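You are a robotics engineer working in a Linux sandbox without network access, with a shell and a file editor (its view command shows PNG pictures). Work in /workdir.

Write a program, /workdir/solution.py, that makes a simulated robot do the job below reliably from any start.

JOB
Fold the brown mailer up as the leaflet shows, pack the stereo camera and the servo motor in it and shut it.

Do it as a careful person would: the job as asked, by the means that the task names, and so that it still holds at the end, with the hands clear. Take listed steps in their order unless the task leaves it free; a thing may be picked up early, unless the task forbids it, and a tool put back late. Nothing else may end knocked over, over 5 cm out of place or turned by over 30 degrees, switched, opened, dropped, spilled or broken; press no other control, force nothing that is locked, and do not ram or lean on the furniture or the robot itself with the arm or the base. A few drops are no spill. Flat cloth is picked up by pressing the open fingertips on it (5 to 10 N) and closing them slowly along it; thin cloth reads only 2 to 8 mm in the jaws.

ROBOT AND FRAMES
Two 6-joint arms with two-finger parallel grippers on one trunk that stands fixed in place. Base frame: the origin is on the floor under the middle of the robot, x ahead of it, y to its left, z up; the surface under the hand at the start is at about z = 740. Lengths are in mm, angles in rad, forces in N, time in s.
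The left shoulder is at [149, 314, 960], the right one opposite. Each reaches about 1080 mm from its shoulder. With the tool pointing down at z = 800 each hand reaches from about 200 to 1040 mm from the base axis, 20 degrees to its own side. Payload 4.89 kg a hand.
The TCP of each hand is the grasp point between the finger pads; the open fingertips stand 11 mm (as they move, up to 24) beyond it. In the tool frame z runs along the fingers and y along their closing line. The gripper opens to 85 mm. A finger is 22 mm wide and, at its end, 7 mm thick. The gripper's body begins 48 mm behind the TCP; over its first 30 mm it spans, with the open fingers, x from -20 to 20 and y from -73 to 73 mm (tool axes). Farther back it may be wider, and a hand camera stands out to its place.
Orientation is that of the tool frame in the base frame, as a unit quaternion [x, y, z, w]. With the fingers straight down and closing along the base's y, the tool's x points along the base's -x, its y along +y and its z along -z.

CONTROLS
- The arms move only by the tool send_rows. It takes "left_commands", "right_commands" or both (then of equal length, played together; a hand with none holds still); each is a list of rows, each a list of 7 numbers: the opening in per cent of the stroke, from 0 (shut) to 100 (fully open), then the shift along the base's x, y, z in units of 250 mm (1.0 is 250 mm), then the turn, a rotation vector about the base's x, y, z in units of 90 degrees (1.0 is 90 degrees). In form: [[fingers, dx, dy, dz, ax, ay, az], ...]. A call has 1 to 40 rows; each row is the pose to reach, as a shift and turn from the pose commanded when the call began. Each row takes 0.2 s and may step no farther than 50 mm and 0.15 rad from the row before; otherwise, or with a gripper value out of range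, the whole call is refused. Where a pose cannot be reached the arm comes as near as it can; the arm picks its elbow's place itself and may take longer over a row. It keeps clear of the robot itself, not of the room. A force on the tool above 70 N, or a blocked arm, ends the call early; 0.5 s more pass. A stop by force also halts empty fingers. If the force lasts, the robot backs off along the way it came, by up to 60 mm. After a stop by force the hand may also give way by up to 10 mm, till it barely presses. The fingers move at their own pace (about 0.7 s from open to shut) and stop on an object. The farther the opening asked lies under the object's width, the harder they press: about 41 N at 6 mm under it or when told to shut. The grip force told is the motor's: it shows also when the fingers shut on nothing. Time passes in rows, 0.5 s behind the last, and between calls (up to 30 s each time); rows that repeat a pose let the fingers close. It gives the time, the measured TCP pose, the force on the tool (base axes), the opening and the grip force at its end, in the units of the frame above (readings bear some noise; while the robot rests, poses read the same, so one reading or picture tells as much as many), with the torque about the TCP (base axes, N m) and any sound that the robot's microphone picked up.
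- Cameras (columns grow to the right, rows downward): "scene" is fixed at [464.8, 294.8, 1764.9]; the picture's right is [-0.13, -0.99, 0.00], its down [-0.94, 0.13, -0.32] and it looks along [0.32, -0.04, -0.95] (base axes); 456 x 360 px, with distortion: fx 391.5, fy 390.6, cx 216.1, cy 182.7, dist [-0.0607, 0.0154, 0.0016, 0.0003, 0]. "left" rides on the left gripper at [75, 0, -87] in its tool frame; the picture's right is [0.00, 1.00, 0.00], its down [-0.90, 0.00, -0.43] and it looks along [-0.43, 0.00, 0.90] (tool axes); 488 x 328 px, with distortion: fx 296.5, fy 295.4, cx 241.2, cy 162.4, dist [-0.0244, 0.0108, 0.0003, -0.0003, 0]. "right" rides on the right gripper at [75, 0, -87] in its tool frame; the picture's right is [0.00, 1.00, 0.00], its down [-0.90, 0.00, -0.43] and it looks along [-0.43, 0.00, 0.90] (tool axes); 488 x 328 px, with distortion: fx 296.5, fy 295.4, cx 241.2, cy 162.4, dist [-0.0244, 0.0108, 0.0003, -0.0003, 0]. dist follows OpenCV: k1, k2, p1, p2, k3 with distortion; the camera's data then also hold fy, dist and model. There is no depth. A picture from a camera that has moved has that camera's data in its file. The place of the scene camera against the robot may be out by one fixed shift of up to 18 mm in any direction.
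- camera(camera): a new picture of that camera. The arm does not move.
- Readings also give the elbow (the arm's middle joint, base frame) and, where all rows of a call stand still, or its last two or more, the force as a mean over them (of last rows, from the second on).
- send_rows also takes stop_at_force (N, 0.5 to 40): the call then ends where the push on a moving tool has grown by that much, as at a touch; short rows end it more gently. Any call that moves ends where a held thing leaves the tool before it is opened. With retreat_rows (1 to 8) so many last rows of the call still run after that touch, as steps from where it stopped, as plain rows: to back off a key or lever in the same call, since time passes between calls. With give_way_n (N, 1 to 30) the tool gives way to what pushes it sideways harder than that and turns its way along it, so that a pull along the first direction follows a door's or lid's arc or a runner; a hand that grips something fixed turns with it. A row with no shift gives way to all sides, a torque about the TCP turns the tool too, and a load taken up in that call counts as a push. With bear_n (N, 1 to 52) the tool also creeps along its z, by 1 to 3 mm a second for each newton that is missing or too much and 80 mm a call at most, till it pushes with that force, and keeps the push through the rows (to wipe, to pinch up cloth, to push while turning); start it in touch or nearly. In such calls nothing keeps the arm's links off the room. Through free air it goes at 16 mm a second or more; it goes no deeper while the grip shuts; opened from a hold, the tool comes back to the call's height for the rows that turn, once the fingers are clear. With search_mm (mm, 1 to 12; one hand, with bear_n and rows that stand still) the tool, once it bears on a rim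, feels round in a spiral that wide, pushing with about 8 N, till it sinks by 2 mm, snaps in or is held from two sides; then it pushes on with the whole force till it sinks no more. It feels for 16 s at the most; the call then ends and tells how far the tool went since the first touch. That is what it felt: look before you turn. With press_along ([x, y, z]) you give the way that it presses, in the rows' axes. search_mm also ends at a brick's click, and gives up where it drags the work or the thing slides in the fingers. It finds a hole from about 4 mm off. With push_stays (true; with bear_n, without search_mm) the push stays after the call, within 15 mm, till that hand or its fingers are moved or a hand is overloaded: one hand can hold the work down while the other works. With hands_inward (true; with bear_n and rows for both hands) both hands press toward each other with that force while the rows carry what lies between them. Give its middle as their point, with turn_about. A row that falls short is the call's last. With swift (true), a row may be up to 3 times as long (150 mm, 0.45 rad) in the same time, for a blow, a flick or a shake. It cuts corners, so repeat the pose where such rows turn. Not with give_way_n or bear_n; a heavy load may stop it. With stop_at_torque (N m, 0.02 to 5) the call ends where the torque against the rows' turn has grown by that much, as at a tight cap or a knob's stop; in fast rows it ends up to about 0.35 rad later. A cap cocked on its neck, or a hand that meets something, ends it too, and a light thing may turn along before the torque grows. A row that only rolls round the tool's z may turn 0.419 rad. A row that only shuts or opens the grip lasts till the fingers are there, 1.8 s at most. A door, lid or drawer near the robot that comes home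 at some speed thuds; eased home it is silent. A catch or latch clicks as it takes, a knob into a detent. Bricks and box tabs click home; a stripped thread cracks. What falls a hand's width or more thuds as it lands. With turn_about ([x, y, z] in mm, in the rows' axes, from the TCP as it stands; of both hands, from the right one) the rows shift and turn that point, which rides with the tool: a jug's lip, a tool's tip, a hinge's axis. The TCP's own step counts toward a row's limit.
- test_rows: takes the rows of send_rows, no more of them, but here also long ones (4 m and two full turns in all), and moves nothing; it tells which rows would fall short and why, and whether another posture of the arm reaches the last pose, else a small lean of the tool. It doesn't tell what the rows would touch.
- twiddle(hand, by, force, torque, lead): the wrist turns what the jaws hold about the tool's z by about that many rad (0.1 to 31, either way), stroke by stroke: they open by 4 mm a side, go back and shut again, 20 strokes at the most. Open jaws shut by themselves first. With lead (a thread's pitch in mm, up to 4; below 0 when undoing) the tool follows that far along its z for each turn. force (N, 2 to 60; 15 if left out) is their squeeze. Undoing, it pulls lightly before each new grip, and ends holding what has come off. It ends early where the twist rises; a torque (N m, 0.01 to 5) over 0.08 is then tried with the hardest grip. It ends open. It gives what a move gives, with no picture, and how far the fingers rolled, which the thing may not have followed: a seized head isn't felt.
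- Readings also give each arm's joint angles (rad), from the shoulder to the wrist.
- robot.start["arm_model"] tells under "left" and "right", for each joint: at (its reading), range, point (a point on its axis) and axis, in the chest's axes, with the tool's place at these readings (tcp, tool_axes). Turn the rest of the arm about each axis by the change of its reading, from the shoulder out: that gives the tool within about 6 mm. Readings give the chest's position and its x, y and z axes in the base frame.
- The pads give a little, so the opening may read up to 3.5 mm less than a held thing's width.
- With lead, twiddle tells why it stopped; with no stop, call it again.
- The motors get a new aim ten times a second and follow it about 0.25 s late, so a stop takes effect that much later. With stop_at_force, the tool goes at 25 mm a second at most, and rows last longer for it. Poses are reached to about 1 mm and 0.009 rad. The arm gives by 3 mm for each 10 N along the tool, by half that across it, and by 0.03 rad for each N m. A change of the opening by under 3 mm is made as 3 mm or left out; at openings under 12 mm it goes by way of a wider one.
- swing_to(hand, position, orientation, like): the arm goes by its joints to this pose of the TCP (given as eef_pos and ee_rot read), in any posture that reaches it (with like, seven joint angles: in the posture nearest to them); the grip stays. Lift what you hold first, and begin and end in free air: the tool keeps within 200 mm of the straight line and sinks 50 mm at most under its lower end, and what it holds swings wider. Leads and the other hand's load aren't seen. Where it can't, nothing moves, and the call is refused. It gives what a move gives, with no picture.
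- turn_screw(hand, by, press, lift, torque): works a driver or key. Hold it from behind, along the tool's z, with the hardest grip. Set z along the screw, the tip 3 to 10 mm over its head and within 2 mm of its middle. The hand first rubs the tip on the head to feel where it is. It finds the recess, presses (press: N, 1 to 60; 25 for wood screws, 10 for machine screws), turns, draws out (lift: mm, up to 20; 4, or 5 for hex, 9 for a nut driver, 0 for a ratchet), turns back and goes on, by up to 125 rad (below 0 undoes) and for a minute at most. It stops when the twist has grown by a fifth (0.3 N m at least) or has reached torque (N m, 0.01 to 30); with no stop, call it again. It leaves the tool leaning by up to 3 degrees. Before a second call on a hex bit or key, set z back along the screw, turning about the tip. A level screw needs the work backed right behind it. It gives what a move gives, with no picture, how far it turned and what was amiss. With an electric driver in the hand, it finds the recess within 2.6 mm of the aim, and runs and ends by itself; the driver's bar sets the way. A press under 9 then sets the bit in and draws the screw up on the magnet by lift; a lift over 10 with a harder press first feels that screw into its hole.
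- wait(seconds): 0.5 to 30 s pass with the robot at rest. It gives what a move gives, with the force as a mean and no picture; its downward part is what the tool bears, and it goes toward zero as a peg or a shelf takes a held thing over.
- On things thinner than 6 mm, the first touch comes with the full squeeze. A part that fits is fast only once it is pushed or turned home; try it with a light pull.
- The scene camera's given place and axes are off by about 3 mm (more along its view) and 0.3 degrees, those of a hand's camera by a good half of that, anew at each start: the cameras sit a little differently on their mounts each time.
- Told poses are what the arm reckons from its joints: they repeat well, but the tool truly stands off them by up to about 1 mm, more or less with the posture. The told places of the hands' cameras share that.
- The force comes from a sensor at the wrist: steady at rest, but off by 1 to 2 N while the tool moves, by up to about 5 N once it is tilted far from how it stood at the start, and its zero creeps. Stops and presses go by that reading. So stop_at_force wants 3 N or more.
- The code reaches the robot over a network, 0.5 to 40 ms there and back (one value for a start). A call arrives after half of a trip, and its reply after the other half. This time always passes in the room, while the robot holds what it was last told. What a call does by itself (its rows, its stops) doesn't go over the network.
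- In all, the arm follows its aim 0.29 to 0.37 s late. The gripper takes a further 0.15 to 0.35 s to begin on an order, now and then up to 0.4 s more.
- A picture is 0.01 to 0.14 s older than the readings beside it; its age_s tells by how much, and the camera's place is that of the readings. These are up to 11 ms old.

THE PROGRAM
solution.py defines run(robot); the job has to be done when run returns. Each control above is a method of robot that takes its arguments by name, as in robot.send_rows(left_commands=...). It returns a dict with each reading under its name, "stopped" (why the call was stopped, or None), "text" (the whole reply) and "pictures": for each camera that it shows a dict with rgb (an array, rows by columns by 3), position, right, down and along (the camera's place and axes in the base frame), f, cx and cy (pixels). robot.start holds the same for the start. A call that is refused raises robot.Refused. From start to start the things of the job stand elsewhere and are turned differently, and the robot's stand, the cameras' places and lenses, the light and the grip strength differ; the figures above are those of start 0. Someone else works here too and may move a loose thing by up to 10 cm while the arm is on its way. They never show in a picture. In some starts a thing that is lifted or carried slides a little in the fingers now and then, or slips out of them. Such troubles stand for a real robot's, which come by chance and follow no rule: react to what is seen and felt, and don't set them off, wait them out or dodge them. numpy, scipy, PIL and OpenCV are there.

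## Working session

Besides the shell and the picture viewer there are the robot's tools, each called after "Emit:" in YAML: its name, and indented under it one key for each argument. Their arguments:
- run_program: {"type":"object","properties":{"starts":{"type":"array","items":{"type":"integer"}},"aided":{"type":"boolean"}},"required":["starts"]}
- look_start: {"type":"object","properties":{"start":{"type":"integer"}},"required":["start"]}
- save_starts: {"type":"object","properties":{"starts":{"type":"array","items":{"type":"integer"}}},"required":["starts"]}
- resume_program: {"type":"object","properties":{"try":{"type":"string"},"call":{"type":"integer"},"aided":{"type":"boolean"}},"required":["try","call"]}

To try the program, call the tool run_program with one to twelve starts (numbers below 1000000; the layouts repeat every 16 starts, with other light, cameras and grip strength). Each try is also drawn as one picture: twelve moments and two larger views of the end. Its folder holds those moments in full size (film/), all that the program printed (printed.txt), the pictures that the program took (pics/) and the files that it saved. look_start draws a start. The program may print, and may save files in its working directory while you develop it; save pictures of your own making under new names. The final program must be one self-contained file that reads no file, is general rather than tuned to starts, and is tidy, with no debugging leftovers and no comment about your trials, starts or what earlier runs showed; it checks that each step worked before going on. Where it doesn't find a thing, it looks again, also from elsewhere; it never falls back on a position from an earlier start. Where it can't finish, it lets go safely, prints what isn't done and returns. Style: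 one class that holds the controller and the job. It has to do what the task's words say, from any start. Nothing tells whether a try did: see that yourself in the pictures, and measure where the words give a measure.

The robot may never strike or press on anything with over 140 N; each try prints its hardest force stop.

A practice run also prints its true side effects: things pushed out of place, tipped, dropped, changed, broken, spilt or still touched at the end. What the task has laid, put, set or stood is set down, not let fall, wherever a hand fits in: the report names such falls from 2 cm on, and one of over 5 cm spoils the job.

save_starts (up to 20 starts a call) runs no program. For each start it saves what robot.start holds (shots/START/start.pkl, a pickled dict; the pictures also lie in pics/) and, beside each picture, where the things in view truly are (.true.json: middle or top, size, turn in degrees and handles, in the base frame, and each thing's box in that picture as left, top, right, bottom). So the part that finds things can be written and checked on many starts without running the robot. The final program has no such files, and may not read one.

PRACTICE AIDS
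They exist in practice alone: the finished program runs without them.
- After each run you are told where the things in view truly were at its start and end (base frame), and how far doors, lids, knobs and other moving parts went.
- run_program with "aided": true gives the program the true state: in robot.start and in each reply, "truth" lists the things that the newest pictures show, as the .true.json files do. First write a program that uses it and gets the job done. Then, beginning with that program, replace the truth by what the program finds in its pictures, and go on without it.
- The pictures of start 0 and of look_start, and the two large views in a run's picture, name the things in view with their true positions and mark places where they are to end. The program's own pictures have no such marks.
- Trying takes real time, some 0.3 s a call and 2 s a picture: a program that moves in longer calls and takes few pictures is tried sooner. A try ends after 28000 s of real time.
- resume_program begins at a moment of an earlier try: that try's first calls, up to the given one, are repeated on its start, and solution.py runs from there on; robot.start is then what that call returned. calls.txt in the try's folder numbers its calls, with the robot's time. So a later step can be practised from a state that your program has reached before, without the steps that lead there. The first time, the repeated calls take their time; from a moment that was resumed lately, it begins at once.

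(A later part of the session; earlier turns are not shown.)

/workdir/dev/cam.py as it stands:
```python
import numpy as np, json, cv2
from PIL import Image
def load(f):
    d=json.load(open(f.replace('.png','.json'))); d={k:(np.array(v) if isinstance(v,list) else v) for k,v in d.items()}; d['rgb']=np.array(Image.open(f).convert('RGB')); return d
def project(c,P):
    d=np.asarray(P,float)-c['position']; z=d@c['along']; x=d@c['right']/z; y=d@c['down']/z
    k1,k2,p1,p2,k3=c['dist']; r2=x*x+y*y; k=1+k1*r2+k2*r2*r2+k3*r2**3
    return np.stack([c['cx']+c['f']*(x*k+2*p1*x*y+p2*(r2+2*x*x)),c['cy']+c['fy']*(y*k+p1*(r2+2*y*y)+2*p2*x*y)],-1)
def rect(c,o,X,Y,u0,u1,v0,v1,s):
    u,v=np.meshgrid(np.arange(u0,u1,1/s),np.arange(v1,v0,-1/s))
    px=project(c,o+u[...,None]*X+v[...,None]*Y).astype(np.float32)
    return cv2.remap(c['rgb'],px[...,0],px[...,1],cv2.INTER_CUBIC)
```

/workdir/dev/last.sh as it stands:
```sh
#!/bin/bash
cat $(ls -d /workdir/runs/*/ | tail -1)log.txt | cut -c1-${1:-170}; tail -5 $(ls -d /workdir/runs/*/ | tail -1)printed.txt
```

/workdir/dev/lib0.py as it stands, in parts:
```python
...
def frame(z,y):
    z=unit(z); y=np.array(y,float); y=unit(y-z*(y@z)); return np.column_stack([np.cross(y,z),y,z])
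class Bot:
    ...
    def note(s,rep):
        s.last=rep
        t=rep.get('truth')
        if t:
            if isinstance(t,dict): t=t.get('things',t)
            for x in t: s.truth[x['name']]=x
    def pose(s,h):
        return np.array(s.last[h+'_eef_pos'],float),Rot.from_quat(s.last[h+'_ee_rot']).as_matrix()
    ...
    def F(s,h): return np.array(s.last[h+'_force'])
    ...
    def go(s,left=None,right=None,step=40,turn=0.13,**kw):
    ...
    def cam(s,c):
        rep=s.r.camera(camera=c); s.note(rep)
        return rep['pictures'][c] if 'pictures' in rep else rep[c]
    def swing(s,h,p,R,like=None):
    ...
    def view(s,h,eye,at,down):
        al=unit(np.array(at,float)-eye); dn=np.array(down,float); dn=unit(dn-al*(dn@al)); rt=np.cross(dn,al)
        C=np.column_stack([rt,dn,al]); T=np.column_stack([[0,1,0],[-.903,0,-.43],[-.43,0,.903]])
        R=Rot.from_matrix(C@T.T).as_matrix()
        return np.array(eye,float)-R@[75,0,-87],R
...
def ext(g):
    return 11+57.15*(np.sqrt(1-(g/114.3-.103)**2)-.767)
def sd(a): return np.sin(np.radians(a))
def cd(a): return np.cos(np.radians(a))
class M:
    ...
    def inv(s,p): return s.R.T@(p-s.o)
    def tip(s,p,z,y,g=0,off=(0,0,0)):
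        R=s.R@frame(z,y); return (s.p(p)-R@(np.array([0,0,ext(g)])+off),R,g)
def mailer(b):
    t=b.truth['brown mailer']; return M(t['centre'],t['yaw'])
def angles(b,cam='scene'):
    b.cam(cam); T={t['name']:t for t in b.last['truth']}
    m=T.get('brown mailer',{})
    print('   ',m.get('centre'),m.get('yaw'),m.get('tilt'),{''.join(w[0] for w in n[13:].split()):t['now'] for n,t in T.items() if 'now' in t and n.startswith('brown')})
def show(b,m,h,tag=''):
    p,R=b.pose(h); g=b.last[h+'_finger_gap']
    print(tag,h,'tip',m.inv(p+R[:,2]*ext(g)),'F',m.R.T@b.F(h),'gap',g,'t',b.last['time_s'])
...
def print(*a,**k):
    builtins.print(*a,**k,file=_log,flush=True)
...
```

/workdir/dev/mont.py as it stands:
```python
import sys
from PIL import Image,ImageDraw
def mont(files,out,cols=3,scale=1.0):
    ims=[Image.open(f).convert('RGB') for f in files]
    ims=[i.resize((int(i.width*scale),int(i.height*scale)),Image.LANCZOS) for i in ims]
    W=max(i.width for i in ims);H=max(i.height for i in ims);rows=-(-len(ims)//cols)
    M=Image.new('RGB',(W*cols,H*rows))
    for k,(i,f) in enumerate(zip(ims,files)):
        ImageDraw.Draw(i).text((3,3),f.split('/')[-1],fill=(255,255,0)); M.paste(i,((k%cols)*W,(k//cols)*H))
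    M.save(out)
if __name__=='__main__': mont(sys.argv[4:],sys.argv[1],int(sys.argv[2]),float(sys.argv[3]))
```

```bash
cd /workdir; cat > dev/e2.py <<'EOF'
def run(robot):
    b=Bot(robot); m=M([714.7,138.3],159); zl=[0,sd(12),-cd(12)]; yl=[0,-1,0]
    def A():
        b.cam('left'); print('   t',b.last['time_s'],[t['now'] for t in b.last['truth'] if t['name'].endswith('front wall')],m.R.T@b.F('left'))
    T=lambda v,z:m.tip([-20,v,z],zl,yl,85,(0,42.5,0))
    b.go(left=[T(-125,30),T(-120,3)],step=10)
    b.go(left=[T(-54-56*cd(a),3+56*sd(a)-min(a/3,10)) for a in range(0,61,5)],step=5); A()
    b.go(left=[T(-115,50)],step=10); A()
    zl=[0,sd(15),-cd(15)]
    T=lambda v,z:m.tip([-30,v,z],zl,yl,0,(0,-6,0))
    b.go(left=[T(-115,70)]*4,step=10)
    for top,hold in((90,0),(105,0),(105,10),(120,0),(140,0),(160,0)):
        arc=lambda a:T(-54-45*cd(a)-1.5*sd(a),1.5+45*sd(a)-1.5*cd(a))
        b.go(left=[T(-115,50),T(-105,25),arc(60)]+[arc(a) for a in range(65,top+1,5)],step=10); print('top',top); A()
        if hold: b.note(robot.wait(seconds=hold)); A()
        b.go(left=[arc(a) for a in range(top,59,-10)]+[T(-115,50)],step=10); A()
        if top in(90,140): b.note(robot.wait(seconds=20)); A()
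    # bend it back
    T=lambda v,z:m.tip([-30,v,z],[0,0,-1],yl,0,(0,6,0))
    b.go(right=[(b.cmd['right'][0],None)])
    b.note(robot.wait(seconds=30)); A()
EOF
cat dev/lib0.py dev/e2.py > solution.py
```

```text
(no output)
```

Emit:
resume_program:
  try: "007_start4"
  call: 36
  aided: true

```text
start 4: the program crashed; ended at 55 s after 3 calls; force stops 0; side effects: parts mailer is still touched; parts mailer front is still touched; picture: runs/008_start4/film.png
truly, at the start (base frame, mm): brown mailer middle [715.0, 139.0, 741.0], turned 159.0 degrees; stereo camera middle [1025.0, 136.0, 750.0], turned 119.0 degrees; brown mailer inside top [713.0, 135.0, 743.0], turned 159.0 degrees; servo motor middle [448.0, 20.0, 749.0], turned -177.0 degrees; brown mailer right front ear middle [643.0, 255.0, 741.0], turned to -0.0 degrees (shut 90.0, open 0.0); brown mailer front wall middle [745.0, 216.0, 741.0], turned to 0.0 degrees (shut 90.0, open 0.0); brown mailer tuck flap middle [626.0, -88.0, 741.0], turned to -0.0 degrees (shut 90.0, open 0.0); mailer leaflet middle [775.0, -251.0, 873.0], turned -179.0 degrees; brown mailer right outer wall middle [605.0, 182.0, 741.0], turned to -0.0 degrees (shut 90.0, open 0.0); brown mailer right wall top middle [574.0, 194.0, 741.0], turned to 0.0 degrees (shut 90.0, open 0.0); brown mailer right lid wing middle [562.0, 20.0, 741.0], turned to 0.0 degrees (shut 90.0, open 0.0); brown mailer lid middle [654.0, -15.0, 741.0], turned to -0.0 degrees (shut 90.0, open 0.0); brown mailer right inner wall middle [544.0, 206.0, 741.0], turned to 0.0 degrees (shut 90.0, open 0.0); brown mailer left front ear middle [846.0, 176.0, 741.0], turned to -0.0 degrees (shut 90.0, open 0.0); brown mailer left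 lid wing middle [746.0, -51.0, 741.0], turned to 0.0 degrees (shut 90.0, open 0.0); brown mailer right back ear middle [584.0, 102.0, 741.0], turned to 0.0 degrees (shut 90.0, open 0.0)
truly, at the end (base frame, mm): brown mailer middle [715.0, 138.0, 741.0], turned 158.0 degrees; stereo camera middle [1025.0, 136.0, 750.0], turned 119.0 degrees; brown mailer inside top [713.0, 134.0, 743.0], turned 158.0 degrees; brown mailer front wall middle [740.0, 203.0, 766.0], turned to 57.2 degrees (shut 90.0, open 0.0); brown mailer back wall middle [684.0, 60.0, 742.0], turned to 0.1 degrees (shut 90.0, open 0.0); brown mailer right back ear middle [583.0, 101.0, 742.0], turned to 0.0 degrees (shut 90.0, open 0.0); brown mailer right outer wall middle [605.0, 181.0, 742.0], turned to 0.1 degrees (shut 90.0, open 0.0); brown mailer left front ear middle [841.0, 162.0, 765.0], turned to -0.0 degrees (shut 90.0, open 0.0); brown mailer left outer wall middle [824.0, 94.0, 742.0], turned to 0.1 degrees (shut 90.0, open 0.0); brown mailer lid middle [654.0, -16.0, 742.0], turned to 0.1 degrees (shut 90.0, open 0.0); brown mailer right lid wing middle [562.0, 20.0, 742.0], turned to 0.0 degrees (shut 90.0, open 0.0); brown mailer right inner wall middle [544.0, 205.0, 742.0], turned to -0.0 degrees (shut 90.0, open 0.0); brown mailer left wall top middle [855.0, 82.0, 742.0], turned to -0.0 degrees (shut 90.0, open 0.0); brown mailer left back ear middle [785.0, 21.0, 742.0], turned to 0.0 degrees (shut 90.0, open 0.0); brown mailer left inner wall middle [885.0, 70.0, 742.0], turned to -0.0 degrees (shut 90.0, open 0.0); brown mailer left lid wing middle [745.0, -53.0, 742.0], turned to 0.0 degrees (shut 90.0, open 0.0)
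truly, parts that move: brown mailer right front ear turns from 90 (shut) to 0 (open) degrees: -0 at the start, -0 to -0 on the way, -0 at the end; brown mailer front wall turns from 90 (shut) to 0 (open) degrees: 0 at the start, 0 to 57.2 on the way, 57.2 at the end; brown mailer tuck flap turns from 90 (shut) to 0 (open) degrees: -0 at the start, -0 to -0 on the way, -0 at the end; brown mailer right outer wall turns from 90 (shut) to 0 (open) degrees: -0 at the start, -0 to 0.1 on the way, 0.1 at the end; brown mailer right wall top turns from 90 (shut) to 0 (open) degrees: 0 at the start, 0 to 0 on the way, -0 at the end; brown mailer right lid wing turns from 90 (shut) to 0 (open) degrees: 0 at the start, 0 to 0 on the way, 0 at the end; brown mailer lid turns from 90 (shut) to 0 (open) degrees: -0 at the start, -0 to 0.1 on the way, 0.1 at the end; brown mailer right inner wall turns from 90 (shut) to 0 (open) degrees: 0 at the start, 0 to 0 on the way, -0 at the end
Traceback (most recent call last):
  File "solution.py", line 105, in run
    b.go(left=[T(-54-56*cd(a),3+56*sd(a)-min(a/3,10)) for a in range(0,61,5)],step=5); A()
                                                                                       ~^^
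  File "solution.py", line 102, in A
    b.cam('left'); print('   t',b.last['time_s'],[t['now'] for t in b.last['truth'] if t['name'].endswith('front wall')],m.R.T@b.F('left'))
                                ~~~~~~^^^^^^^^^^
KeyError: 'time_s'
```

```bash
/workdir/dev/last.sh 130
```

```text
                                                                                       ~^^
  File "solution.py", line 102, in A
    b.cam('left'); print('   t',b.last['time_s'],[t['now'] for t in b.last['truth'] if t['name'].endswith('front wall')],m.R.T@b.F('left'))
                                ~~~~~~^^^^^^^^^^
KeyError: 'time_s'
```

```bash
cd /workdir; sed -i "s/        s.last=rep$/        s.last={**s.last,**rep}/" dev/lib0.py; cat dev/lib0.py dev/e2.py > solution.py
```

```text
(no output)
```

Emit:
resume_program:
  try: "007_start4"
  call: 36
  aided: true

```text
start 4: the program ran to its end; ended at 188 s after 39 calls; force stops 0; side effects: parts mailer is still touched; picture: runs/009_start4/film.png
truly, at the start (base frame, mm): brown mailer middle [715.0, 139.0, 741.0], turned 159.0 degrees; stereo camera middle [1025.0, 136.0, 750.0], turned 119.0 degrees; brown mailer inside top [713.0, 135.0, 743.0], turned 159.0 degrees; servo motor middle [448.0, 20.0, 749.0], turned -177.0 degrees; brown mailer right front ear middle [643.0, 255.0, 741.0], turned to -0.0 degrees (shut 90.0, open 0.0); brown mailer front wall middle [745.0, 216.0, 741.0], turned to 0.0 degrees (shut 90.0, open 0.0); brown mailer tuck flap middle [626.0, -88.0, 741.0], turned to -0.0 degrees (shut 90.0, open 0.0); mailer leaflet middle [775.0, -251.0, 873.0], turned -179.0 degrees; brown mailer right outer wall middle [605.0, 182.0, 741.0], turned to -0.0 degrees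 (shut 90.0, open 0.0); brown mailer right wall top middle [574.0, 194.0, 741.0], turned to 0.0 degrees (shut 90.0, open 0.0); brown mailer right lid wing middle [562.0, 20.0, 741.0], turned to 0.0 degrees (shut 90.0, open 0.0); brown mailer lid middle [654.0, -15.0, 741.0], turned to -0.0 degrees (shut 90.0, open 0.0); brown mailer right inner wall middle [544.0, 206.0, 741.0], turned to 0.0 degrees (shut 90.0, open 0.0); brown mailer left front ear middle [846.0, 176.0, 741.0], turned to -0.0 degrees (shut 90.0, open 0.0); brown mailer left lid wing middle [746.0, -51.0, 741.0], turned to 0.0 degrees (shut 90.0, open 0.0); brown mailer right back ear middle [584.0, 102.0, 741.0], turned to 0.0 degrees (shut 90.0, open 0.0)
truly, at the end (base frame, mm): brown mailer middle [715.0, 134.0, 741.0], turned 156.0 degrees; stereo camera middle [1025.0, 136.0, 750.0], turned 119.0 degrees; brown mailer inside top [713.0, 131.0, 743.0], turned 156.0 degrees; brown mailer back wall middle [681.0, 58.0, 742.0], turned to 0.0 degrees (shut 90.0, open 0.0); brown mailer front wall middle [748.0, 208.0, 754.0], turned to 25.7 degrees (shut 90.0, open 0.0); brown mailer right back ear middle [582.0, 104.0, 742.0], turned to 0.1 degrees (shut 90.0, open 0.0); brown mailer right outer wall middle [607.0, 182.0, 742.0], turned to 0.5 degrees (shut 90.0, open 0.0); brown mailer right wall top middle [577.0, 196.0, 742.0], turned to -0.1 degrees (shut 90.0, open 0.0); brown mailer left front ear middle [846.0, 162.0, 754.0], turned to -0.0 degrees (shut 90.0, open 0.0); brown mailer right front ear middle [648.0, 251.0, 754.0], turned to -0.0 degrees (shut 90.0, open 0.0); brown mailer lid middle [647.0, -17.0, 742.0], turned to -0.0 degrees (shut 90.0, open 0.0); brown mailer right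 lid wing middle [557.0, 23.0, 742.0], turned to 0.0 degrees (shut 90.0, open 0.0); brown mailer right inner wall middle [548.0, 209.0, 742.0], turned to -0.0 degrees (shut 90.0, open 0.0); brown mailer left back ear middle [780.0, 15.0, 742.0], turned to 0.0 degrees (shut 90.0, open 0.0); brown mailer left outer wall middle [822.0, 86.0, 742.0], turned to 0.1 degrees (shut 90.0, open 0.0); brown mailer left lid wing middle [737.0, -57.0, 742.0], turned to 0.0 degrees (shut 90.0, open 0.0)
truly, parts that move: brown mailer right front ear turns from 90 (shut) to 0 (open) degrees: -0 at the start, -0 to -0 on the way, -0 at the end; brown mailer front wall turns from 90 (shut) to 0 (open) degrees: 0 at the start, 0 to 57 on the way, 25.7 at the end; brown mailer tuck flap turns from 90 (shut) to 0 (open) degrees: -0 at the start, -0 to -0 on the way, -0 at the end; brown mailer right outer wall turns from 90 (shut) to 0 (open) degrees: -0 at the start, -0 to 0.6 on the way, 0.5 at the end; brown mailer right wall top turns from 90 (shut) to 0 (open) degrees: 0 at the start, -0.1 to 0 on the way, -0.1 at the end; brown mailer right lid wing turns from 90 (shut) to 0 (open) degrees: 0 at the start, 0 to 0 on the way, 0 at the end; brown mailer lid turns from 90 (shut) to 0 (open) degrees: -0 at the start, -0.1 to 0.1 on the way, -0 at the end; brown mailer right inner wall turns from 90 (shut) to 0 (open) degrees: 0 at the start, 0 to 0 on the way, -0 at the end
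```

```bash
/workdir/dev/last.sh 130
```

```text
   t 54.8 [57.0] [-0.9 -6.4  1.8]
   t 56.3 [25.3] [ 0.1 -0.4 -0.2]
top 90
   t 62.5 [25.9] [ 0.3 -1.  -0.3]
   t 64.8 [25.9] [ 0.5 -0.4 -0.5]
   t 85.3 [25.9] [ 0.1 -0.5 -0.3]
top 105
   t 89.4 [25.9] [ 0.4 -1.4 -0.9]
   t 92.1 [25.9] [-0.3 -0.6 -0.4]
top 105
   t 96.2 [25.9] [-0.3 -1.1 -0.2]
   t 106.8 [25.9] [-0.3 -1.1 -0.8]
   t 109.5 [25.9] [-0.3 -0.8  0.1]
top 120
   t 114.2 [25.8] [-0.  -0.8  0.5]
   t 117.1 [25.8] [ 0.  -0.1 -0.2]
top 140
   t 122.6 [25.8] [-0.1 -1.3 -0.4]
   t 125.9 [25.8] [-0.4 -0.6 -0.7]
   t 146.5 [25.7] [-0.2 -0.7 -0.9]
top 160
   t 152.8 [25.7] [ 0.8 -0.9 -0.2]
   t 156.5 [25.7] [-0.1 -0.9 -0.3]
   t 187.9 [25.7] [ 0.1 -1.  -0.1]
```

```bash
cd /workdir; cat > dev/e2.py <<'EOF'
def run(robot):
    b=Bot(robot); m=M([715,137],158); yl=[0,-1,0]
    def A():
        b.cam('left'); print('   t',b.last['time_s'],[t['now'] for t in b.last['truth'] if t['name'].endswith('front wall')],m.R.T@b.F('left'),b.truth['brown mailer']['yaw'])
    zl=[0,sd(30),-cd(30)]
    T=lambda v,z:m.tip([20,v,z],zl,yl,0,(0,-6,0))
    b.go(left=[T(-125,60)]*4+[T(-125,12)],step=10)
    for top,hold in((75,0),(90,0),(90,10),(105,0),(120,0),(140,0),(160,0)):
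        arc=lambda a:T(-54-52*cd(a)-1.5*sd(a),1.5+52*sd(a)-1.5*cd(a))
        b.go(left=[arc(a) for a in range(20,top+1,5)],step=10); print('top',top); A()
        if hold: b.note(robot.wait(seconds=hold)); A()
        b.go(left=[arc(a) for a in range(top,19,-10)]+[T(-125,14)],step=12); A()
        if top in(140,): b.note(robot.wait(seconds=20)); A()
EOF
cat dev/lib0.py dev/e2.py > solution.py
```

```text
(no output)
```

Emit:
resume_program:
  try: "009_start4"
  call: 41
  aided: true

```text
start 4: the program ran to its end; ended at 148 s after 33 calls; force stops 0; side effects: parts mailer is still touched; picture: runs/010_start4/film.png
truly, at the start (base frame, mm): brown mailer middle [715.0, 139.0, 741.0], turned 159.0 degrees; stereo camera middle [1025.0, 136.0, 750.0], turned 119.0 degrees; brown mailer inside top [713.0, 135.0, 743.0], turned 159.0 degrees; servo motor middle [448.0, 20.0, 749.0], turned -177.0 degrees; brown mailer right front ear middle [643.0, 255.0, 741.0], turned to -0.0 degrees (shut 90.0, open 0.0); brown mailer front wall middle [745.0, 216.0, 741.0], turned to 0.0 degrees (shut 90.0, open 0.0); brown mailer tuck flap middle [626.0, -88.0, 741.0], turned to -0.0 degrees (shut 90.0, open 0.0); mailer leaflet middle [775.0, -251.0, 873.0], turned -179.0 degrees; brown mailer right outer wall middle [605.0, 182.0, 741.0], turned to -0.0 degrees (shut 90.0, open 0.0); brown mailer right wall top middle [574.0, 194.0, 741.0], turned to 0.0 degrees (shut 90.0, open 0.0); brown mailer right lid wing middle [562.0, 20.0, 741.0], turned to 0.0 degrees (shut 90.0, open 0.0); brown mailer lid middle [654.0, -15.0, 741.0], turned to -0.0 degrees (shut 90.0, open 0.0); brown mailer right inner wall middle [544.0, 206.0, 741.0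], turned to 0.0 degrees (shut 90.0, open 0.0); brown mailer left front ear middle [846.0, 176.0, 741.0], turned to -0.0 degrees (shut 90.0, open 0.0); brown mailer left lid wing middle [746.0, -51.0, 741.0], turned to 0.0 degrees (shut 90.0, open 0.0); brown mailer right back ear middle [584.0, 102.0, 741.0], turned to 0.0 degrees (shut 90.0, open 0.0)
truly, at the end (base frame, mm): brown mailer middle [715.0, 138.0, 741.0], turned 158.0 degrees; stereo camera middle [1025.0, 136.0, 750.0], turned 119.0 degrees; brown mailer inside top [713.0, 134.0, 743.0], turned 158.0 degrees; brown mailer back wall middle [684.0, 60.0, 741.0], turned to 0.0 degrees (shut 90.0, open 0.0); brown mailer right back ear middle [583.0, 102.0, 742.0], turned to 0.1 degrees (shut 90.0, open 0.0); brown mailer front wall middle [737.0, 193.0, 770.0], turned to 79.2 degrees (shut 90.0, open 0.0); brown mailer right outer wall middle [605.0, 182.0, 742.0], turned to 0.0 degrees (shut 90.0, open 0.0); brown mailer right wall top middle [575.0, 194.0, 742.0], turned to -0.0 degrees (shut 90.0, open 0.0); brown mailer right front ear middle [641.0, 240.0, 768.0], turned to -20.4 degrees (shut 90.0, open 0.0); brown mailer lid middle [653.0, -16.0, 742.0], turned to 0.0 degrees (shut 90.0, open 0.0); brown mailer right lid wing middle [562.0, 21.0, 742.0], turned to 0.0 degrees (shut 90.0, open 0.0); brown mailer right inner wall middle [545.0, 206.0, 742.0], turned to -0.0 degrees (shut 90.0, open 0.0); brown mailer left front ear middle [839.0, 160.0, 768.0], turned to -20.4 degrees (shut 90.0, open 0.0); brown mailer left back ear middle [785.0, 21.0, 742.0], turned to 0.0 degrees (shut 90.0, open 0.0); brown mailer left outer wall middle [824.0, 94.0, 742.0], turned to 0.0 degrees (shut 90.0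, open 0.0); brown mailer left lid wing middle [744.0, -53.0, 742.0], turned to 0.0 degrees (shut 90.0, open 0.0)
truly, parts that move: brown mailer right front ear turns from 90 (shut) to 0 (open) degrees: -0 at the start, -32.5 to -0 on the way, -20.4 at the end; brown mailer front wall turns from 90 (shut) to 0 (open) degrees: 0 at the start, 0 to 149.1 on the way, 79.2 at the end; brown mailer tuck flap turns from 90 (shut) to 0 (open) degrees: -0 at the start, -0 to -0 on the way, -0 at the end; brown mailer right outer wall turns from 90 (shut) to 0 (open) degrees: -0 at the start, -0 to 0.1 on the way, 0 at the end; brown mailer right wall top turns from 90 (shut) to 0 (open) degrees: 0 at the start, 0 to 0 on the way, -0 at the end; brown mailer right lid wing turns from 90 (shut) to 0 (open) degrees: 0 at the start, 0 to 0 on the way, 0 at the end; brown mailer lid turns from 90 (shut) to 0 (open) degrees: -0 at the start, -0 to 0.1 on the way, 0 at the end; brown mailer right inner wall turns from 90 (shut) to 0 (open) degrees: 0 at the start, 0 to 0 on the way, -0 at the end
```

```bash
/workdir/dev/last.sh 130
```

```text
top 75
   t 63.7 [76.0] [ 0.8 -4.  -2.1] 158.0
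   t 66.2 [36.5] [ 0.1 -0.6  0.3] 158.0
top 90
   t 70.3 [90.1] [ 0.7 -3.6 -1.8] 158.0
   t 73.0 [33.2] [ 0.3 -0.7  0.5] 158.0
top 90
   t 77.1 [88.7] [-1.3 -3.9 -0.2] 158.0
   t 87.6 [88.9] [-1.  -3.3  0.1] 158.0
   t 90.3 [39.8] [ 0.8 -1.   0.2] 158.0
top 105
   t 95.0 [102.9] [ 0.4 -3.8  2.2] 158.0
   t 98.1 [42.0] [ 0.3 -0.3  0.4] 158.0
top 120
   t 103.4 [117.6] [-0.  -4.8  1.3] 158.0
   t 106.7 [46.5] [ 0.6 -0.7 -0.2] 158.0
top 140
   t 112.8 [136.4] [-0.4 -5.6  4.2] 158.0
   t 116.5 [52.7] [ 0.5 -1.  -0.2] 158.0
   t 137.1 [52.7] [ 0.2 -0.9  0.1] 158.0
top 160
   t 144.0 [149.1] [  3.9 -10.6  20.1] 158.0
   t 148.1 [79.2] [-0.1 -1.   0. ] 158.0
```

```bash
cd /workdir; cat > dev/e2.py <<'EOF'
def run(robot):
    b=Bot(robot); m=M([715,137],158); yl=[0,-1,0]
    def A(tag=''):
        b.cam('left'); print(tag,'   t',b.last['time_s'],[t['now'] for t in b.last['truth'] if t['name'].endswith(('front wall','right front ear'))],m.R.T@b.F('left'))
    zl=[0,sd(30),-cd(30)]
    T=lambda v,z:m.tip([20,v,z],zl,yl,0,(0,-6,0))
    b.go(left=[T(-125,60)]*4+[T(-125,12)],step=10)
    arc=lambda a:T(-54-52*cd(a)-1.5*sd(a),1.5+52*sd(a)-1.5*cd(a))
    for top,hold in((125,0),(125,0),(125,5),(125,20),(125,60),(125,0),(90,0),(138,30)):
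        b.go(left=[arc(a) for a in range(20,top+1,5)],step=10); A('top %d hold %d'%(top,hold))
        if hold:
            for k in range(-(-hold//20)): b.note(robot.wait(seconds=min(20,hold))); print('      ',m.R.T@b.F('left'))
        b.go(left=[arc(a) for a in range(top,19,-10)]+[T(-125,14)],step=12); A('rest')
        if hold==60: b.note(robot.wait(seconds=30)); A('later')
EOF
cat dev/lib0.py dev/e2.py > solution.py
```

```text
(no output)
```

Emit:
resume_program:
  try: "009_start4"
  call: 41
  aided: true

```text
start 4: the program ran to its end; ended at 290 s after 42 calls; force stops 0; side effects: parts mailer is still touched; picture: runs/011_start4/film.png
truly, at the start (base frame, mm): brown mailer middle [715.0, 139.0, 741.0], turned 159.0 degrees; stereo camera middle [1025.0, 136.0, 750.0], turned 119.0 degrees; brown mailer inside top [713.0, 135.0, 743.0], turned 159.0 degrees; servo motor middle [448.0, 20.0, 749.0], turned -177.0 degrees; brown mailer right front ear middle [643.0, 255.0, 741.0], turned to -0.0 degrees (shut 90.0, open 0.0); brown mailer front wall middle [745.0, 216.0, 741.0], turned to 0.0 degrees (shut 90.0, open 0.0); brown mailer tuck flap middle [626.0, -88.0, 741.0], turned to -0.0 degrees (shut 90.0, open 0.0); mailer leaflet middle [775.0, -251.0, 873.0], turned -179.0 degrees; brown mailer right outer wall middle [605.0, 182.0, 741.0], turned to -0.0 degrees (shut 90.0, open 0.0); brown mailer right wall top middle [574.0, 194.0, 741.0], turned to 0.0 degrees (shut 90.0, open 0.0); brown mailer right lid wing middle [562.0, 20.0, 741.0], turned to 0.0 degrees (shut 90.0, open 0.0); brown mailer lid middle [654.0, -15.0, 741.0], turned to -0.0 degrees (shut 90.0, open 0.0); brown mailer right inner wall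 middle [544.0, 206.0, 741.0], turned to 0.0 degrees (shut 90.0, open 0.0); brown mailer left front ear middle [846.0, 176.0, 741.0], turned to -0.0 degrees (shut 90.0, open 0.0); brown mailer left lid wing middle [746.0, -51.0, 741.0], turned to 0.0 degrees (shut 90.0, open 0.0); brown mailer right back ear middle [584.0, 102.0, 741.0], turned to 0.0 degrees (shut 90.0, open 0.0)
truly, at the end (base frame, mm): brown mailer middle [715.0, 138.0, 741.0], turned 158.0 degrees; stereo camera middle [1025.0, 136.0, 750.0], turned 119.0 degrees; brown mailer inside top [713.0, 134.0, 743.0], turned 158.0 degrees; brown mailer back wall middle [683.0, 60.0, 741.0], turned to 0.0 degrees (shut 90.0, open 0.0); brown mailer right back ear middle [583.0, 102.0, 742.0], turned to 0.0 degrees (shut 90.0, open 0.0); brown mailer front wall middle [737.0, 193.0, 770.0], turned to 78.4 degrees (shut 90.0, open 0.0); brown mailer right outer wall middle [605.0, 182.0, 742.0], turned to 0.0 degrees (shut 90.0, open 0.0); brown mailer right wall top middle [575.0, 194.0, 742.0], turned to -0.0 degrees (shut 90.0, open 0.0); brown mailer right front ear middle [636.0, 234.0, 769.0], turned to -0.2 degrees (shut 90.0, open 0.0); brown mailer lid middle [653.0, -16.0, 742.0], turned to -0.0 degrees (shut 90.0, open 0.0); brown mailer right lid wing middle [561.0, 20.0, 742.0], turned to 0.0 degrees (shut 90.0, open 0.0); brown mailer right inner wall middle [545.0, 206.0, 742.0], turned to -0.0 degrees (shut 90.0, open 0.0); brown mailer left front ear middle [838.0, 153.0, 769.0], turned to -0.1 degrees (shut 90.0, open 0.0); brown mailer left back ear middle [785.0, 21.0, 742.0], turned to 0.0 degrees (shut 90.0, open 0.0); brown mailer left outer wall middle [824.0, 94.0, 742.0], turned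 to 0.0 degrees (shut 90.0, open 0.0); brown mailer left lid wing middle [744.0, -53.0, 742.0], turned to -0.0 degrees (shut 90.0, open 0.0)
truly, parts that move: brown mailer right front ear turns from 90 (shut) to 0 (open) degrees: -0 at the start, -0.2 to -0 on the way, -0.2 at the end; brown mailer front wall turns from 90 (shut) to 0 (open) degrees: 0 at the start, 0 to 133.4 on the way, 78.4 at the end; brown mailer tuck flap turns from 90 (shut) to 0 (open) degrees: -0 at the start, -0 to -0 on the way, -0 at the end; brown mailer right outer wall turns from 90 (shut) to 0 (open) degrees: -0 at the start, -0 to 0.1 on the way, 0 at the end; brown mailer right wall top turns from 90 (shut) to 0 (open) degrees: 0 at the start, 0 to 0 on the way, -0 at the end; brown mailer right lid wing turns from 90 (shut) to 0 (open) degrees: 0 at the start, 0 to 0 on the way, 0 at the end; brown mailer lid turns from 90 (shut) to 0 (open) degrees: -0 at the start, -0 to 0.1 on the way, -0 at the end; brown mailer right inner wall turns from 90 (shut) to 0 (open) degrees: 0 at the start, 0 to 0 on the way, -0 at the end
```

```bash
/workdir/dev/last.sh 130
```

```text
top 125 hold 0    t 65.7 [122.3, -0.0] [ 1.8 -4.2  1.6]
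rest    t 69.3 [47.3, -0.0] [ 0.1 -0.6  0.3]
top 125 hold 0    t 74.8 [123.3, -0.0] [-0.5 -2.5  2.9]
rest    t 78.3 [50.8, -0.0] [0.6 0.1 0.1]
top 125 hold 5    t 83.8 [123.5, -0.0] [ 0.5 -3.9  0.8]
       [-0.4 -2.4  1.8]
rest    t 92.8 [54.3, -0.0] [ 0.3 -0.7  0.2]
top 125 hold 20    t 98.3 [123.6, -0.0] [-0.3 -3.6  2.5]
       [-0.1 -3.4  2. ]
rest    t 122.4 [54.3, -0.0] [-0.5 -0.9  0.6]
top 125 hold 60    t 127.9 [123.5, -0.0] [-0.4 -2.8  2. ]
       [ 0.1 -3.1  1.8]
       [ 0.3 -3.3  2. ]
       [ 0.3 -3.   2.1]
rest    t 193.0 [54.6, -0.0] [-0.4 -0.8  0.4]
later    t 223.5 [54.6, -0.0] [-0.2 -1.1  0.4]
top 125 hold 0    t 229.0 [123.3, -0.0] [ 0.6 -3.9  0.5]
rest    t 232.5 [54.1, -0.0] [ 0.4 -1.2 -0.2]
top 90 hold 0    t 236.6 [89.3, -0.0] [ 0.8 -2.9  1.7]
rest    t 239.3 [49.4, -0.0] [-0.4 -1.2  0.4]
top 138 hold 30    t 245.2 [133.2, -0.0] [-1.3 -4.2  2.1]
       [-0.6 -3.5  2.1]
       [-0.3 -3.3  2. ]
rest    t 290.0 [78.4, -0.2] [ 0.2 -0.6 -0.4]
```

```bash
cd /workdir; tail -1 runs/011_start4/calls.txt; cat > dev/e2.py <<'EOF'
def run(robot):
    b=Bot(robot); m=M([715,137],158); yl=[0,-1,0]
    def A(tag=''):
        b.cam('left'); print(tag,'   t',b.last['time_s'],[t['now'] for t in b.last['truth'] if t['name'].endswith(('front wall','right front ear'))],m.R.T@b.F('left'))
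    zl=[0,sd(30),-cd(30)]
    T=lambda v,z:m.tip([20,v,z],zl,yl,0,(0,-6,0))
    arc=lambda a:T(-54-52*cd(a)-1.5*sd(a),1.5+52*sd(a)-1.5*cd(a))
    b.note(robot.wait(seconds=30)); A('later')
    for top,hold in((90,2),(110,2),(125,2),(138,0),(138,5),(143,5),(148,5)):
        b.go(left=[arc(a) for a in list(range(20,top,10))+[top]],step=10); 
        if hold: b.note(robot.wait(seconds=hold))
        A('top %d hold %d'%(top,hold))
        b.go(left=[arc(a) for a in range(top,19,-10)]+[T(-125,14)],step=12); A('rest')
    b.cam('right'); b.cam('scene')
    # push it back outwards
    zl=[0,0,-1]
    T=lambda v,z:m.tip([-30,v,z],zl,yl,0,(0,6,0))
    for v in(-75,-85,-95):
        b.go(left=[T(-110,80),T(-35,80),T(-35,35),T(v,35),T(v,35)],step=10); A('back %d'%v)
        b.go(left=[T(-35,35),T(-35,80)],step=10); A('rest')
EOF
cat dev/lib0.py dev/e2.py > solution.py
```

```text
83 290.0 s camera
```

Emit:
resume_program:
  try: "011_start4"
  call: 83
  aided: true

```text
start 4: the program ran to its end; ended at 420 s after 50 calls; force stops 0; side effects: parts mailer is still touched; picture: runs/012_start4/film.png
truly, at the start (base frame, mm): brown mailer middle [715.0, 139.0, 741.0], turned 159.0 degrees; stereo camera middle [1025.0, 136.0, 750.0], turned 119.0 degrees; brown mailer inside top [713.0, 135.0, 743.0], turned 159.0 degrees; servo motor middle [448.0, 20.0, 749.0], turned -177.0 degrees; brown mailer right front ear middle [643.0, 255.0, 741.0], turned to -0.0 degrees (shut 90.0, open 0.0); brown mailer front wall middle [745.0, 216.0, 741.0], turned to 0.0 degrees (shut 90.0, open 0.0); brown mailer tuck flap middle [626.0, -88.0, 741.0], turned to -0.0 degrees (shut 90.0, open 0.0); mailer leaflet middle [775.0, -251.0, 873.0], turned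 -179.0 degrees; brown mailer right outer wall middle [605.0, 182.0, 741.0], turned to -0.0 degrees (shut 90.0, open 0.0); brown mailer right wall top middle [574.0, 194.0, 741.0], turned to 0.0 degrees (shut 90.0, open 0.0); brown mailer right lid wing middle [562.0, 20.0, 741.0], turned to 0.0 degrees (shut 90.0, open 0.0); brown mailer lid middle [654.0, -15.0, 741.0], turned to -0.0 degrees (shut 90.0, open 0.0); brown mailer right inner wall middle [544.0, 206.0, 741.0], turned to 0.0 degrees (shut 90.0, open 0.0); brown mailer left front ear middle [846.0, 176.0, 741.0], turned to -0.0 degrees (shut 90.0, open 0.0); brown mailer left lid wing middle [746.0, -51.0, 741.0], turned to 0.0 degrees (shut 90.0, open 0.0); brown mailer right back ear middle [584.0, 102.0, 741.0], turned to 0.0 degrees (shut 90.0, open 0.0)
truly, at the end (base frame, mm): brown mailer middle [715.0, 138.0, 741.0], turned 158.0 degrees; stereo camera middle [1025.0, 136.0, 750.0], turned 119.0 degrees; brown mailer inside top [713.0, 134.0, 743.0], turned 158.0 degrees; brown mailer back wall middle [683.0, 60.0, 741.0], turned to 0.0 degrees (shut 90.0, open 0.0); brown mailer right back ear middle [583.0, 102.0, 742.0], turned to 0.0 degrees (shut 90.0, open 0.0); brown mailer right outer wall middle [605.0, 182.0, 742.0], turned to 0.0 degrees (shut 90.0, open 0.0); brown mailer front wall middle [739.0, 199.0, 768.0], turned to 66.2 degrees (shut 90.0, open 0.0); brown mailer left front ear middle [840.0, 160.0, 766.0], turned to -5.4 degrees (shut 90.0, open 0.0); brown mailer left outer wall middle [824.0, 93.0, 742.0], turned to 0.0 degrees (shut 90.0, open 0.0); brown mailer lid middle [653.0, -16.0, 742.0], turned to -0.0 degrees (shut 90.0, open 0.0); brown mailer right lid wing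 middle [561.0, 20.0, 742.0], turned to 0.0 degrees (shut 90.0, open 0.0); brown mailer right inner wall middle [545.0, 206.0, 742.0], turned to -0.0 degrees (shut 90.0, open 0.0); brown mailer left wall top middle [854.0, 81.0, 742.0], turned to -0.0 degrees (shut 90.0, open 0.0); brown mailer left back ear middle [785.0, 21.0, 742.0], turned to 0.0 degrees (shut 90.0, open 0.0); brown mailer left inner wall middle [884.0, 69.0, 742.0], turned to -0.0 degrees (shut 90.0, open 0.0); brown mailer left lid wing middle [744.0, -53.0, 742.0], turned to -0.0 degrees (shut 90.0, open 0.0)
truly, parts that move: brown mailer right front ear turns from 90 (shut) to 0 (open) degrees: -0 at the start, -21.1 to -0 on the way, -5.4 at the end; brown mailer front wall turns from 90 (shut) to 0 (open) degrees: 0 at the start, 0 to 144 on the way, 66.2 at the end; brown mailer tuck flap turns from 90 (shut) to 0 (open) degrees: -0 at the start, -0 to -0 on the way, 0 at the end; brown mailer right outer wall turns from 90 (shut) to 0 (open) degrees: -0 at the start, -0 to 0.1 on the way, 0 at the end; brown mailer right wall top turns from 90 (shut) to 0 (open) degrees: 0 at the start, 0 to 0 on the way, -0 at the end; brown mailer right lid wing turns from 90 (shut) to 0 (open) degrees: 0 at the start, 0 to 0 on the way, 0 at the end; brown mailer lid turns from 90 (shut) to 0 (open) degrees: -0 at the start, -0 to 0.1 on the way, -0 at the end; brown mailer right inner wall turns from 90 (shut) to 0 (open) degrees: 0 at the start, 0 to 0 on the way, -0 at the end
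```

```bash
/workdir/dev/last.sh 130
```

```text
later    t 320.5 [78.4, -0.1] [ 0.  -0.3  0. ]
top 90 hold 2    t 325.8 [89.1, -0.1] [-0.5 -2.   2.2]
rest    t 328.5 [51.9, -0.1] [-0.1 -0.7  0.3]
top 110 hold 2    t 334.1 [108.7, -0.1] [ 0.7 -2.5  1.7]
rest    t 337.2 [51.6, -0.1] [-0.1 -0.6 -0.2]
top 125 hold 2    t 343.2 [123.1, -0.1] [ 0.4 -3.5  1.5]
rest    t 346.7 [52.2, -0.1] [ 0.3 -0.8  0.2]
top 138 hold 0    t 350.4 [135.3, -1.3] [-1.4 -3.8  4.3]
rest    t 354.1 [55.9, -1.3] [ 0.3 -0.6  0.3]
top 138 hold 5    t 363.3 [135.7, -2.4] [ 1.8 -3.5  3.4]
rest    t 367.0 [63.7, -1.3] [ 0.1 -0.3  0.6]
top 143 hold 5    t 376.5 [140.0, -10.8] [-1.3 -5.4  5.2]
rest    t 380.2 [83.0, -0.8] [ 0.2 -1.1  0.1]
top 148 hold 5    t 389.6 [144.0, -21.1] [-0.  -6.1  7.2]
rest    t 393.5 [85.5, -8.0] [ 0.3 -1.4  0.5]
back -75    t 399.9 [56.2, -8.0] [-0.5  0.4 -0.3]
rest    t 402.4 [68.6, -8.0] [ 0.  -0.6 -0.8]
back -85    t 408.5 [47.0, -5.6] [ 0.1  1.  -0.2]
rest    t 411.2 [68.5, -5.6] [-0.9 -1.2 -0.8]
back -95    t 417.5 [40.0, -4.3] [0.4 1.4 0.1]
rest    t 420.4 [66.2, -5.4] [ 0.4 -0.4 -0.5]
```

```bash
cd /workdir
cat > /tmp/r.py <<'EOF'
import sys,pickle; sys.path.insert(0,'dev')
from cam import *
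T=[]
for i in range(16):
    c=pickle.load(open(f'shots/{i}/start.pkl','rb'))['pictures']['scene']; s=.36
    im=rect(c,np.array([0,0,741.]),np.array([0,-1.,0]),np.array([1.,0,0]),-700,550,150,1250,s).copy()
    im=np.clip(im*(150/np.percentile(im[im>0],70)),0,255).astype(np.uint8)
    for x in range(200,1250,100):
        for y in range(-500,700,100): cv2.circle(im,(int((700-y)*s),int((1250-x)*s)),2 if (x%500==0 and y==0) else 1,(255,0,0) if (x%500==0 or y==0) else (0,0,255),-1)
    cv2.putText(im,str(i),(5,20),0,.7,(255,255,0),2); T.append(im)
Image.fromarray(np.vstack([np.hstack(T[r*4:r*4+4]) for r in range(4)])).save('pics/m1.png')
EOF
python3 /tmp/r.py
```

```text
(no output)
```

View /workdir/pics/m1.png

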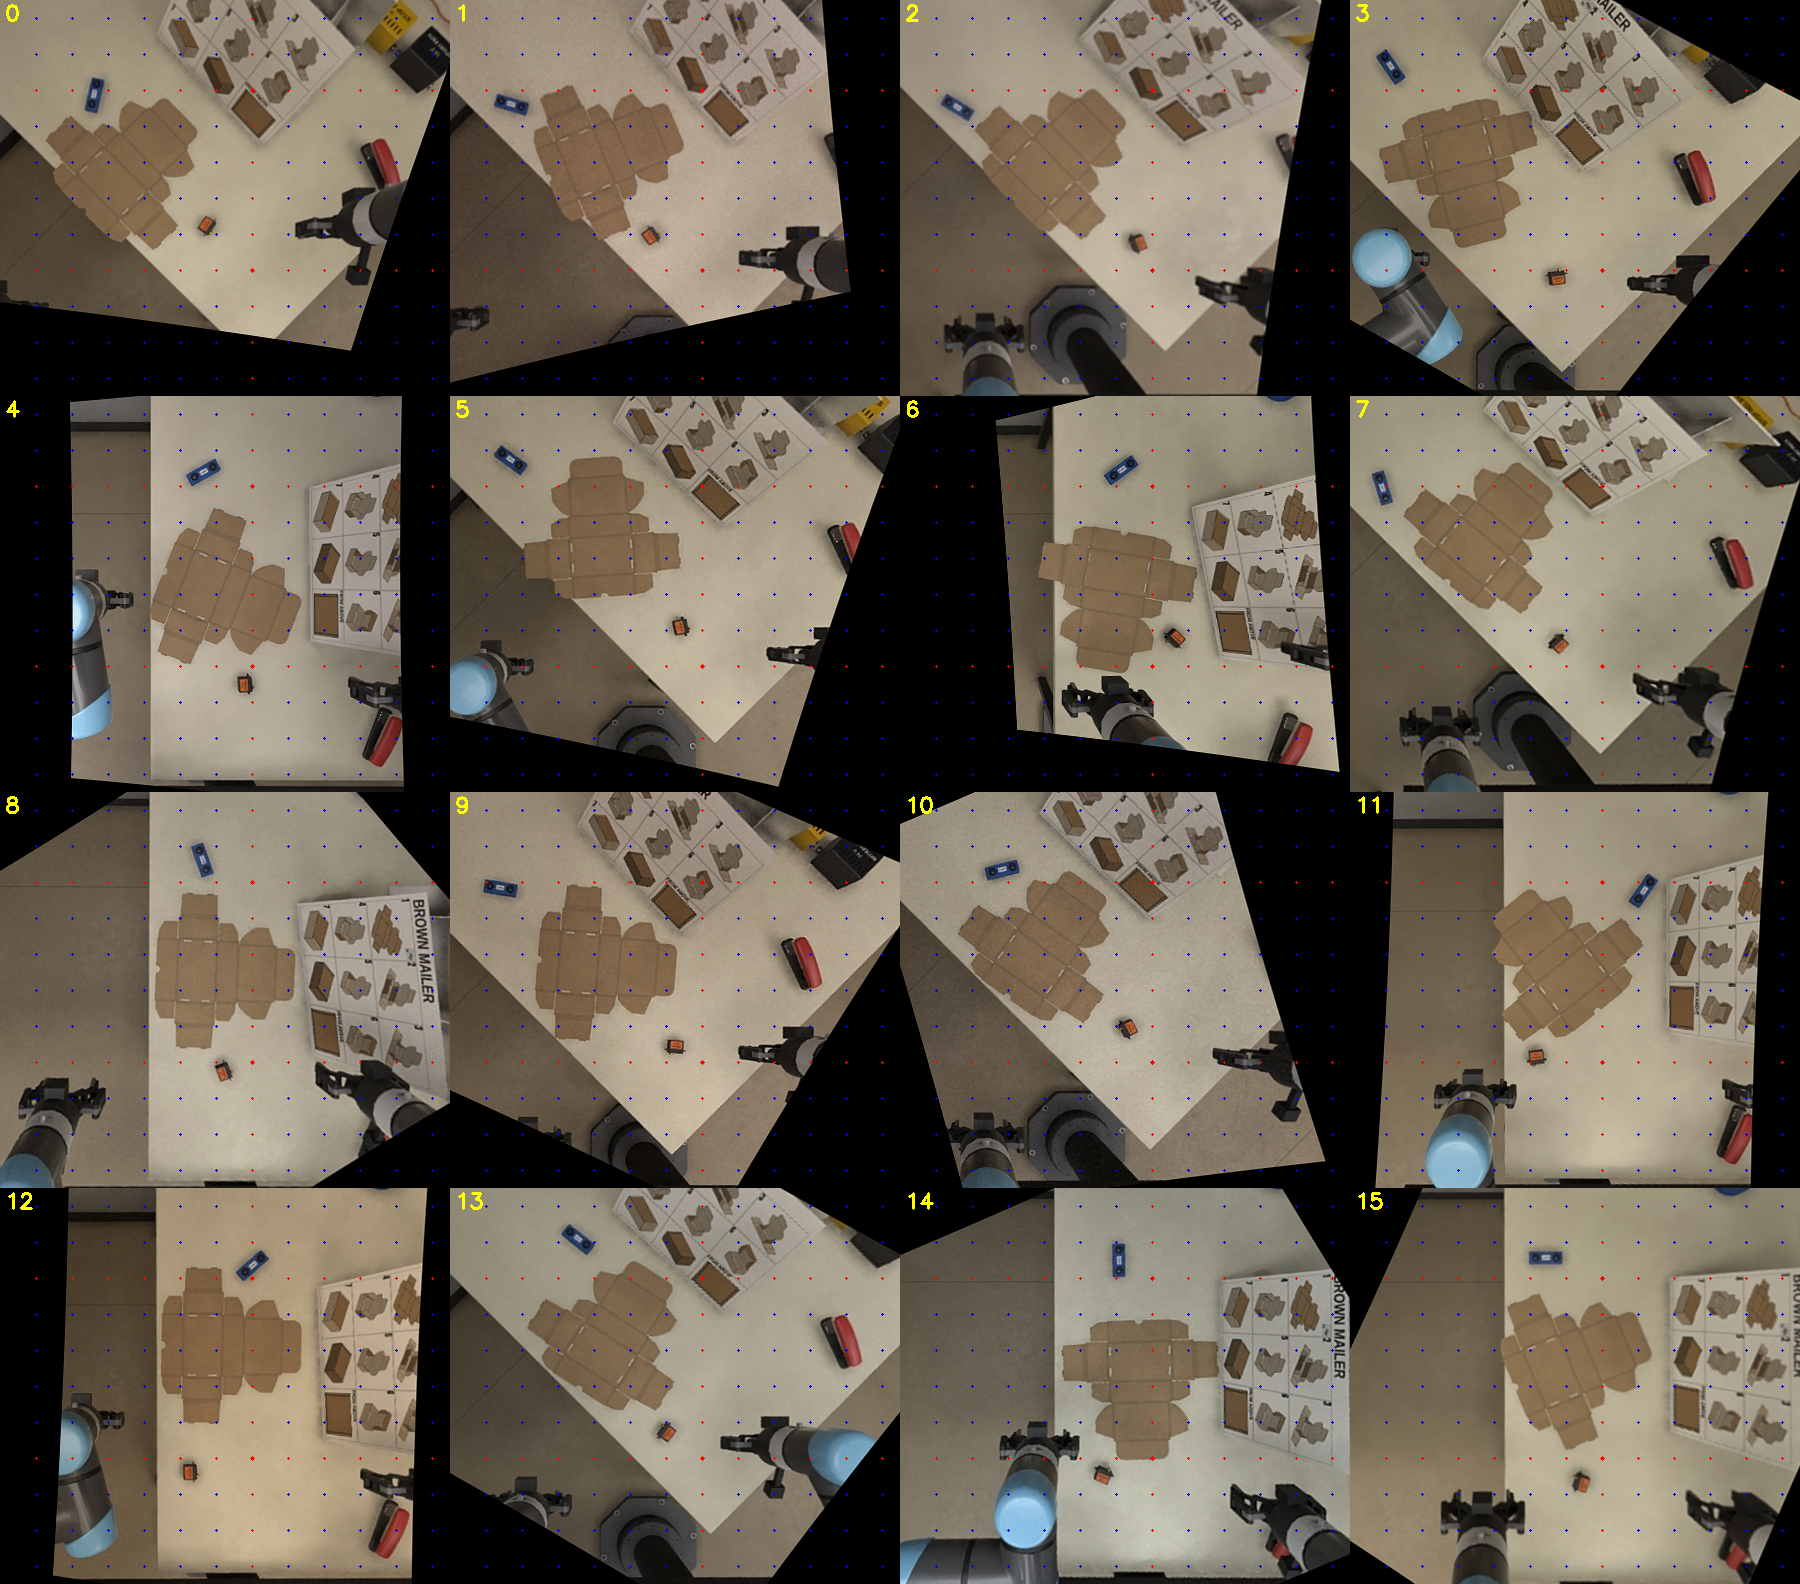

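```bash
cd /workdir; cat > dev/e2.py <<'EOF'
def run(robot):
    b=Bot(robot); m=mailer(b); D=[0,0,-1]
    P=np.array([560,-80,1000.])
    eye=np.array([560,220,1070.]); p,R=b.view('left',eye,[560,-80,1070],[0,0,1])
    b.go(left=[(p+[0,0,0],R,85)],right=[(P,frame(D,[1,0,0]),85)]); b.cam('left'); print(b.pose('right'))
    b.go(right=[(P,frame(D,[1,0,0]),0)]*6); b.cam('left')
    b.go(right=[(P,frame(D,[0,1,0]),0)]); b.cam('left'); print(b.pose('right'))
    # park the servo
    s=b.truth['servo motor']; a=s['yaw']; c=np.array(s['centre'],float); Rs=frame(D,[-sd(a),cd(a),0])
    if Rs[0,0]>0: Rs=Rs@np.diag([-1,-1,1])
    b.go(left=[([700,300,1000],frame(D,[0,1,0]))],right=[(c+Z*100,Rs,70),(c+Z*14,Rs,70)])
    b.go(right=[(None,None,0)]*6); print('servo gap',b.last['right_finger_gap'])
    q=np.array([250,-120,c[2]+14.5]); b.go(right=[(c+Z*60,None),(q+Z*50,None),(q,None)],step=25); b.go(right=[(None,None,70)]*5+[(q+Z*200,None)])
    # drag: left hand, open fingers on the base
    def press(m,z): return m.tip([0,30,z],D,[0,-1,0],85)
    b.go(left=[press(m,60),press(m,10)]); b.go(left=[press(m,-5)],step=2,stop_at_force=4)
    z=m.inv(b.pose('left')[0])[2]-11; print('z',z)
    b.go(left=[press(m,z-3)]*2); show(b,m,'left')
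    way=[M([600,130],159),M([560,130],200),M([470,100],250),M([450,50],270)]
    for w in way:
        b.go(left=[press(w,z-3)],step=10,turn=.06); show(b,w,'left'); angles(b)
    b.go(left=[press(w,200)]); angles(b)
EOF
cat dev/lib0.py dev/e2.py > solution.py
```

```text
(no output)
```

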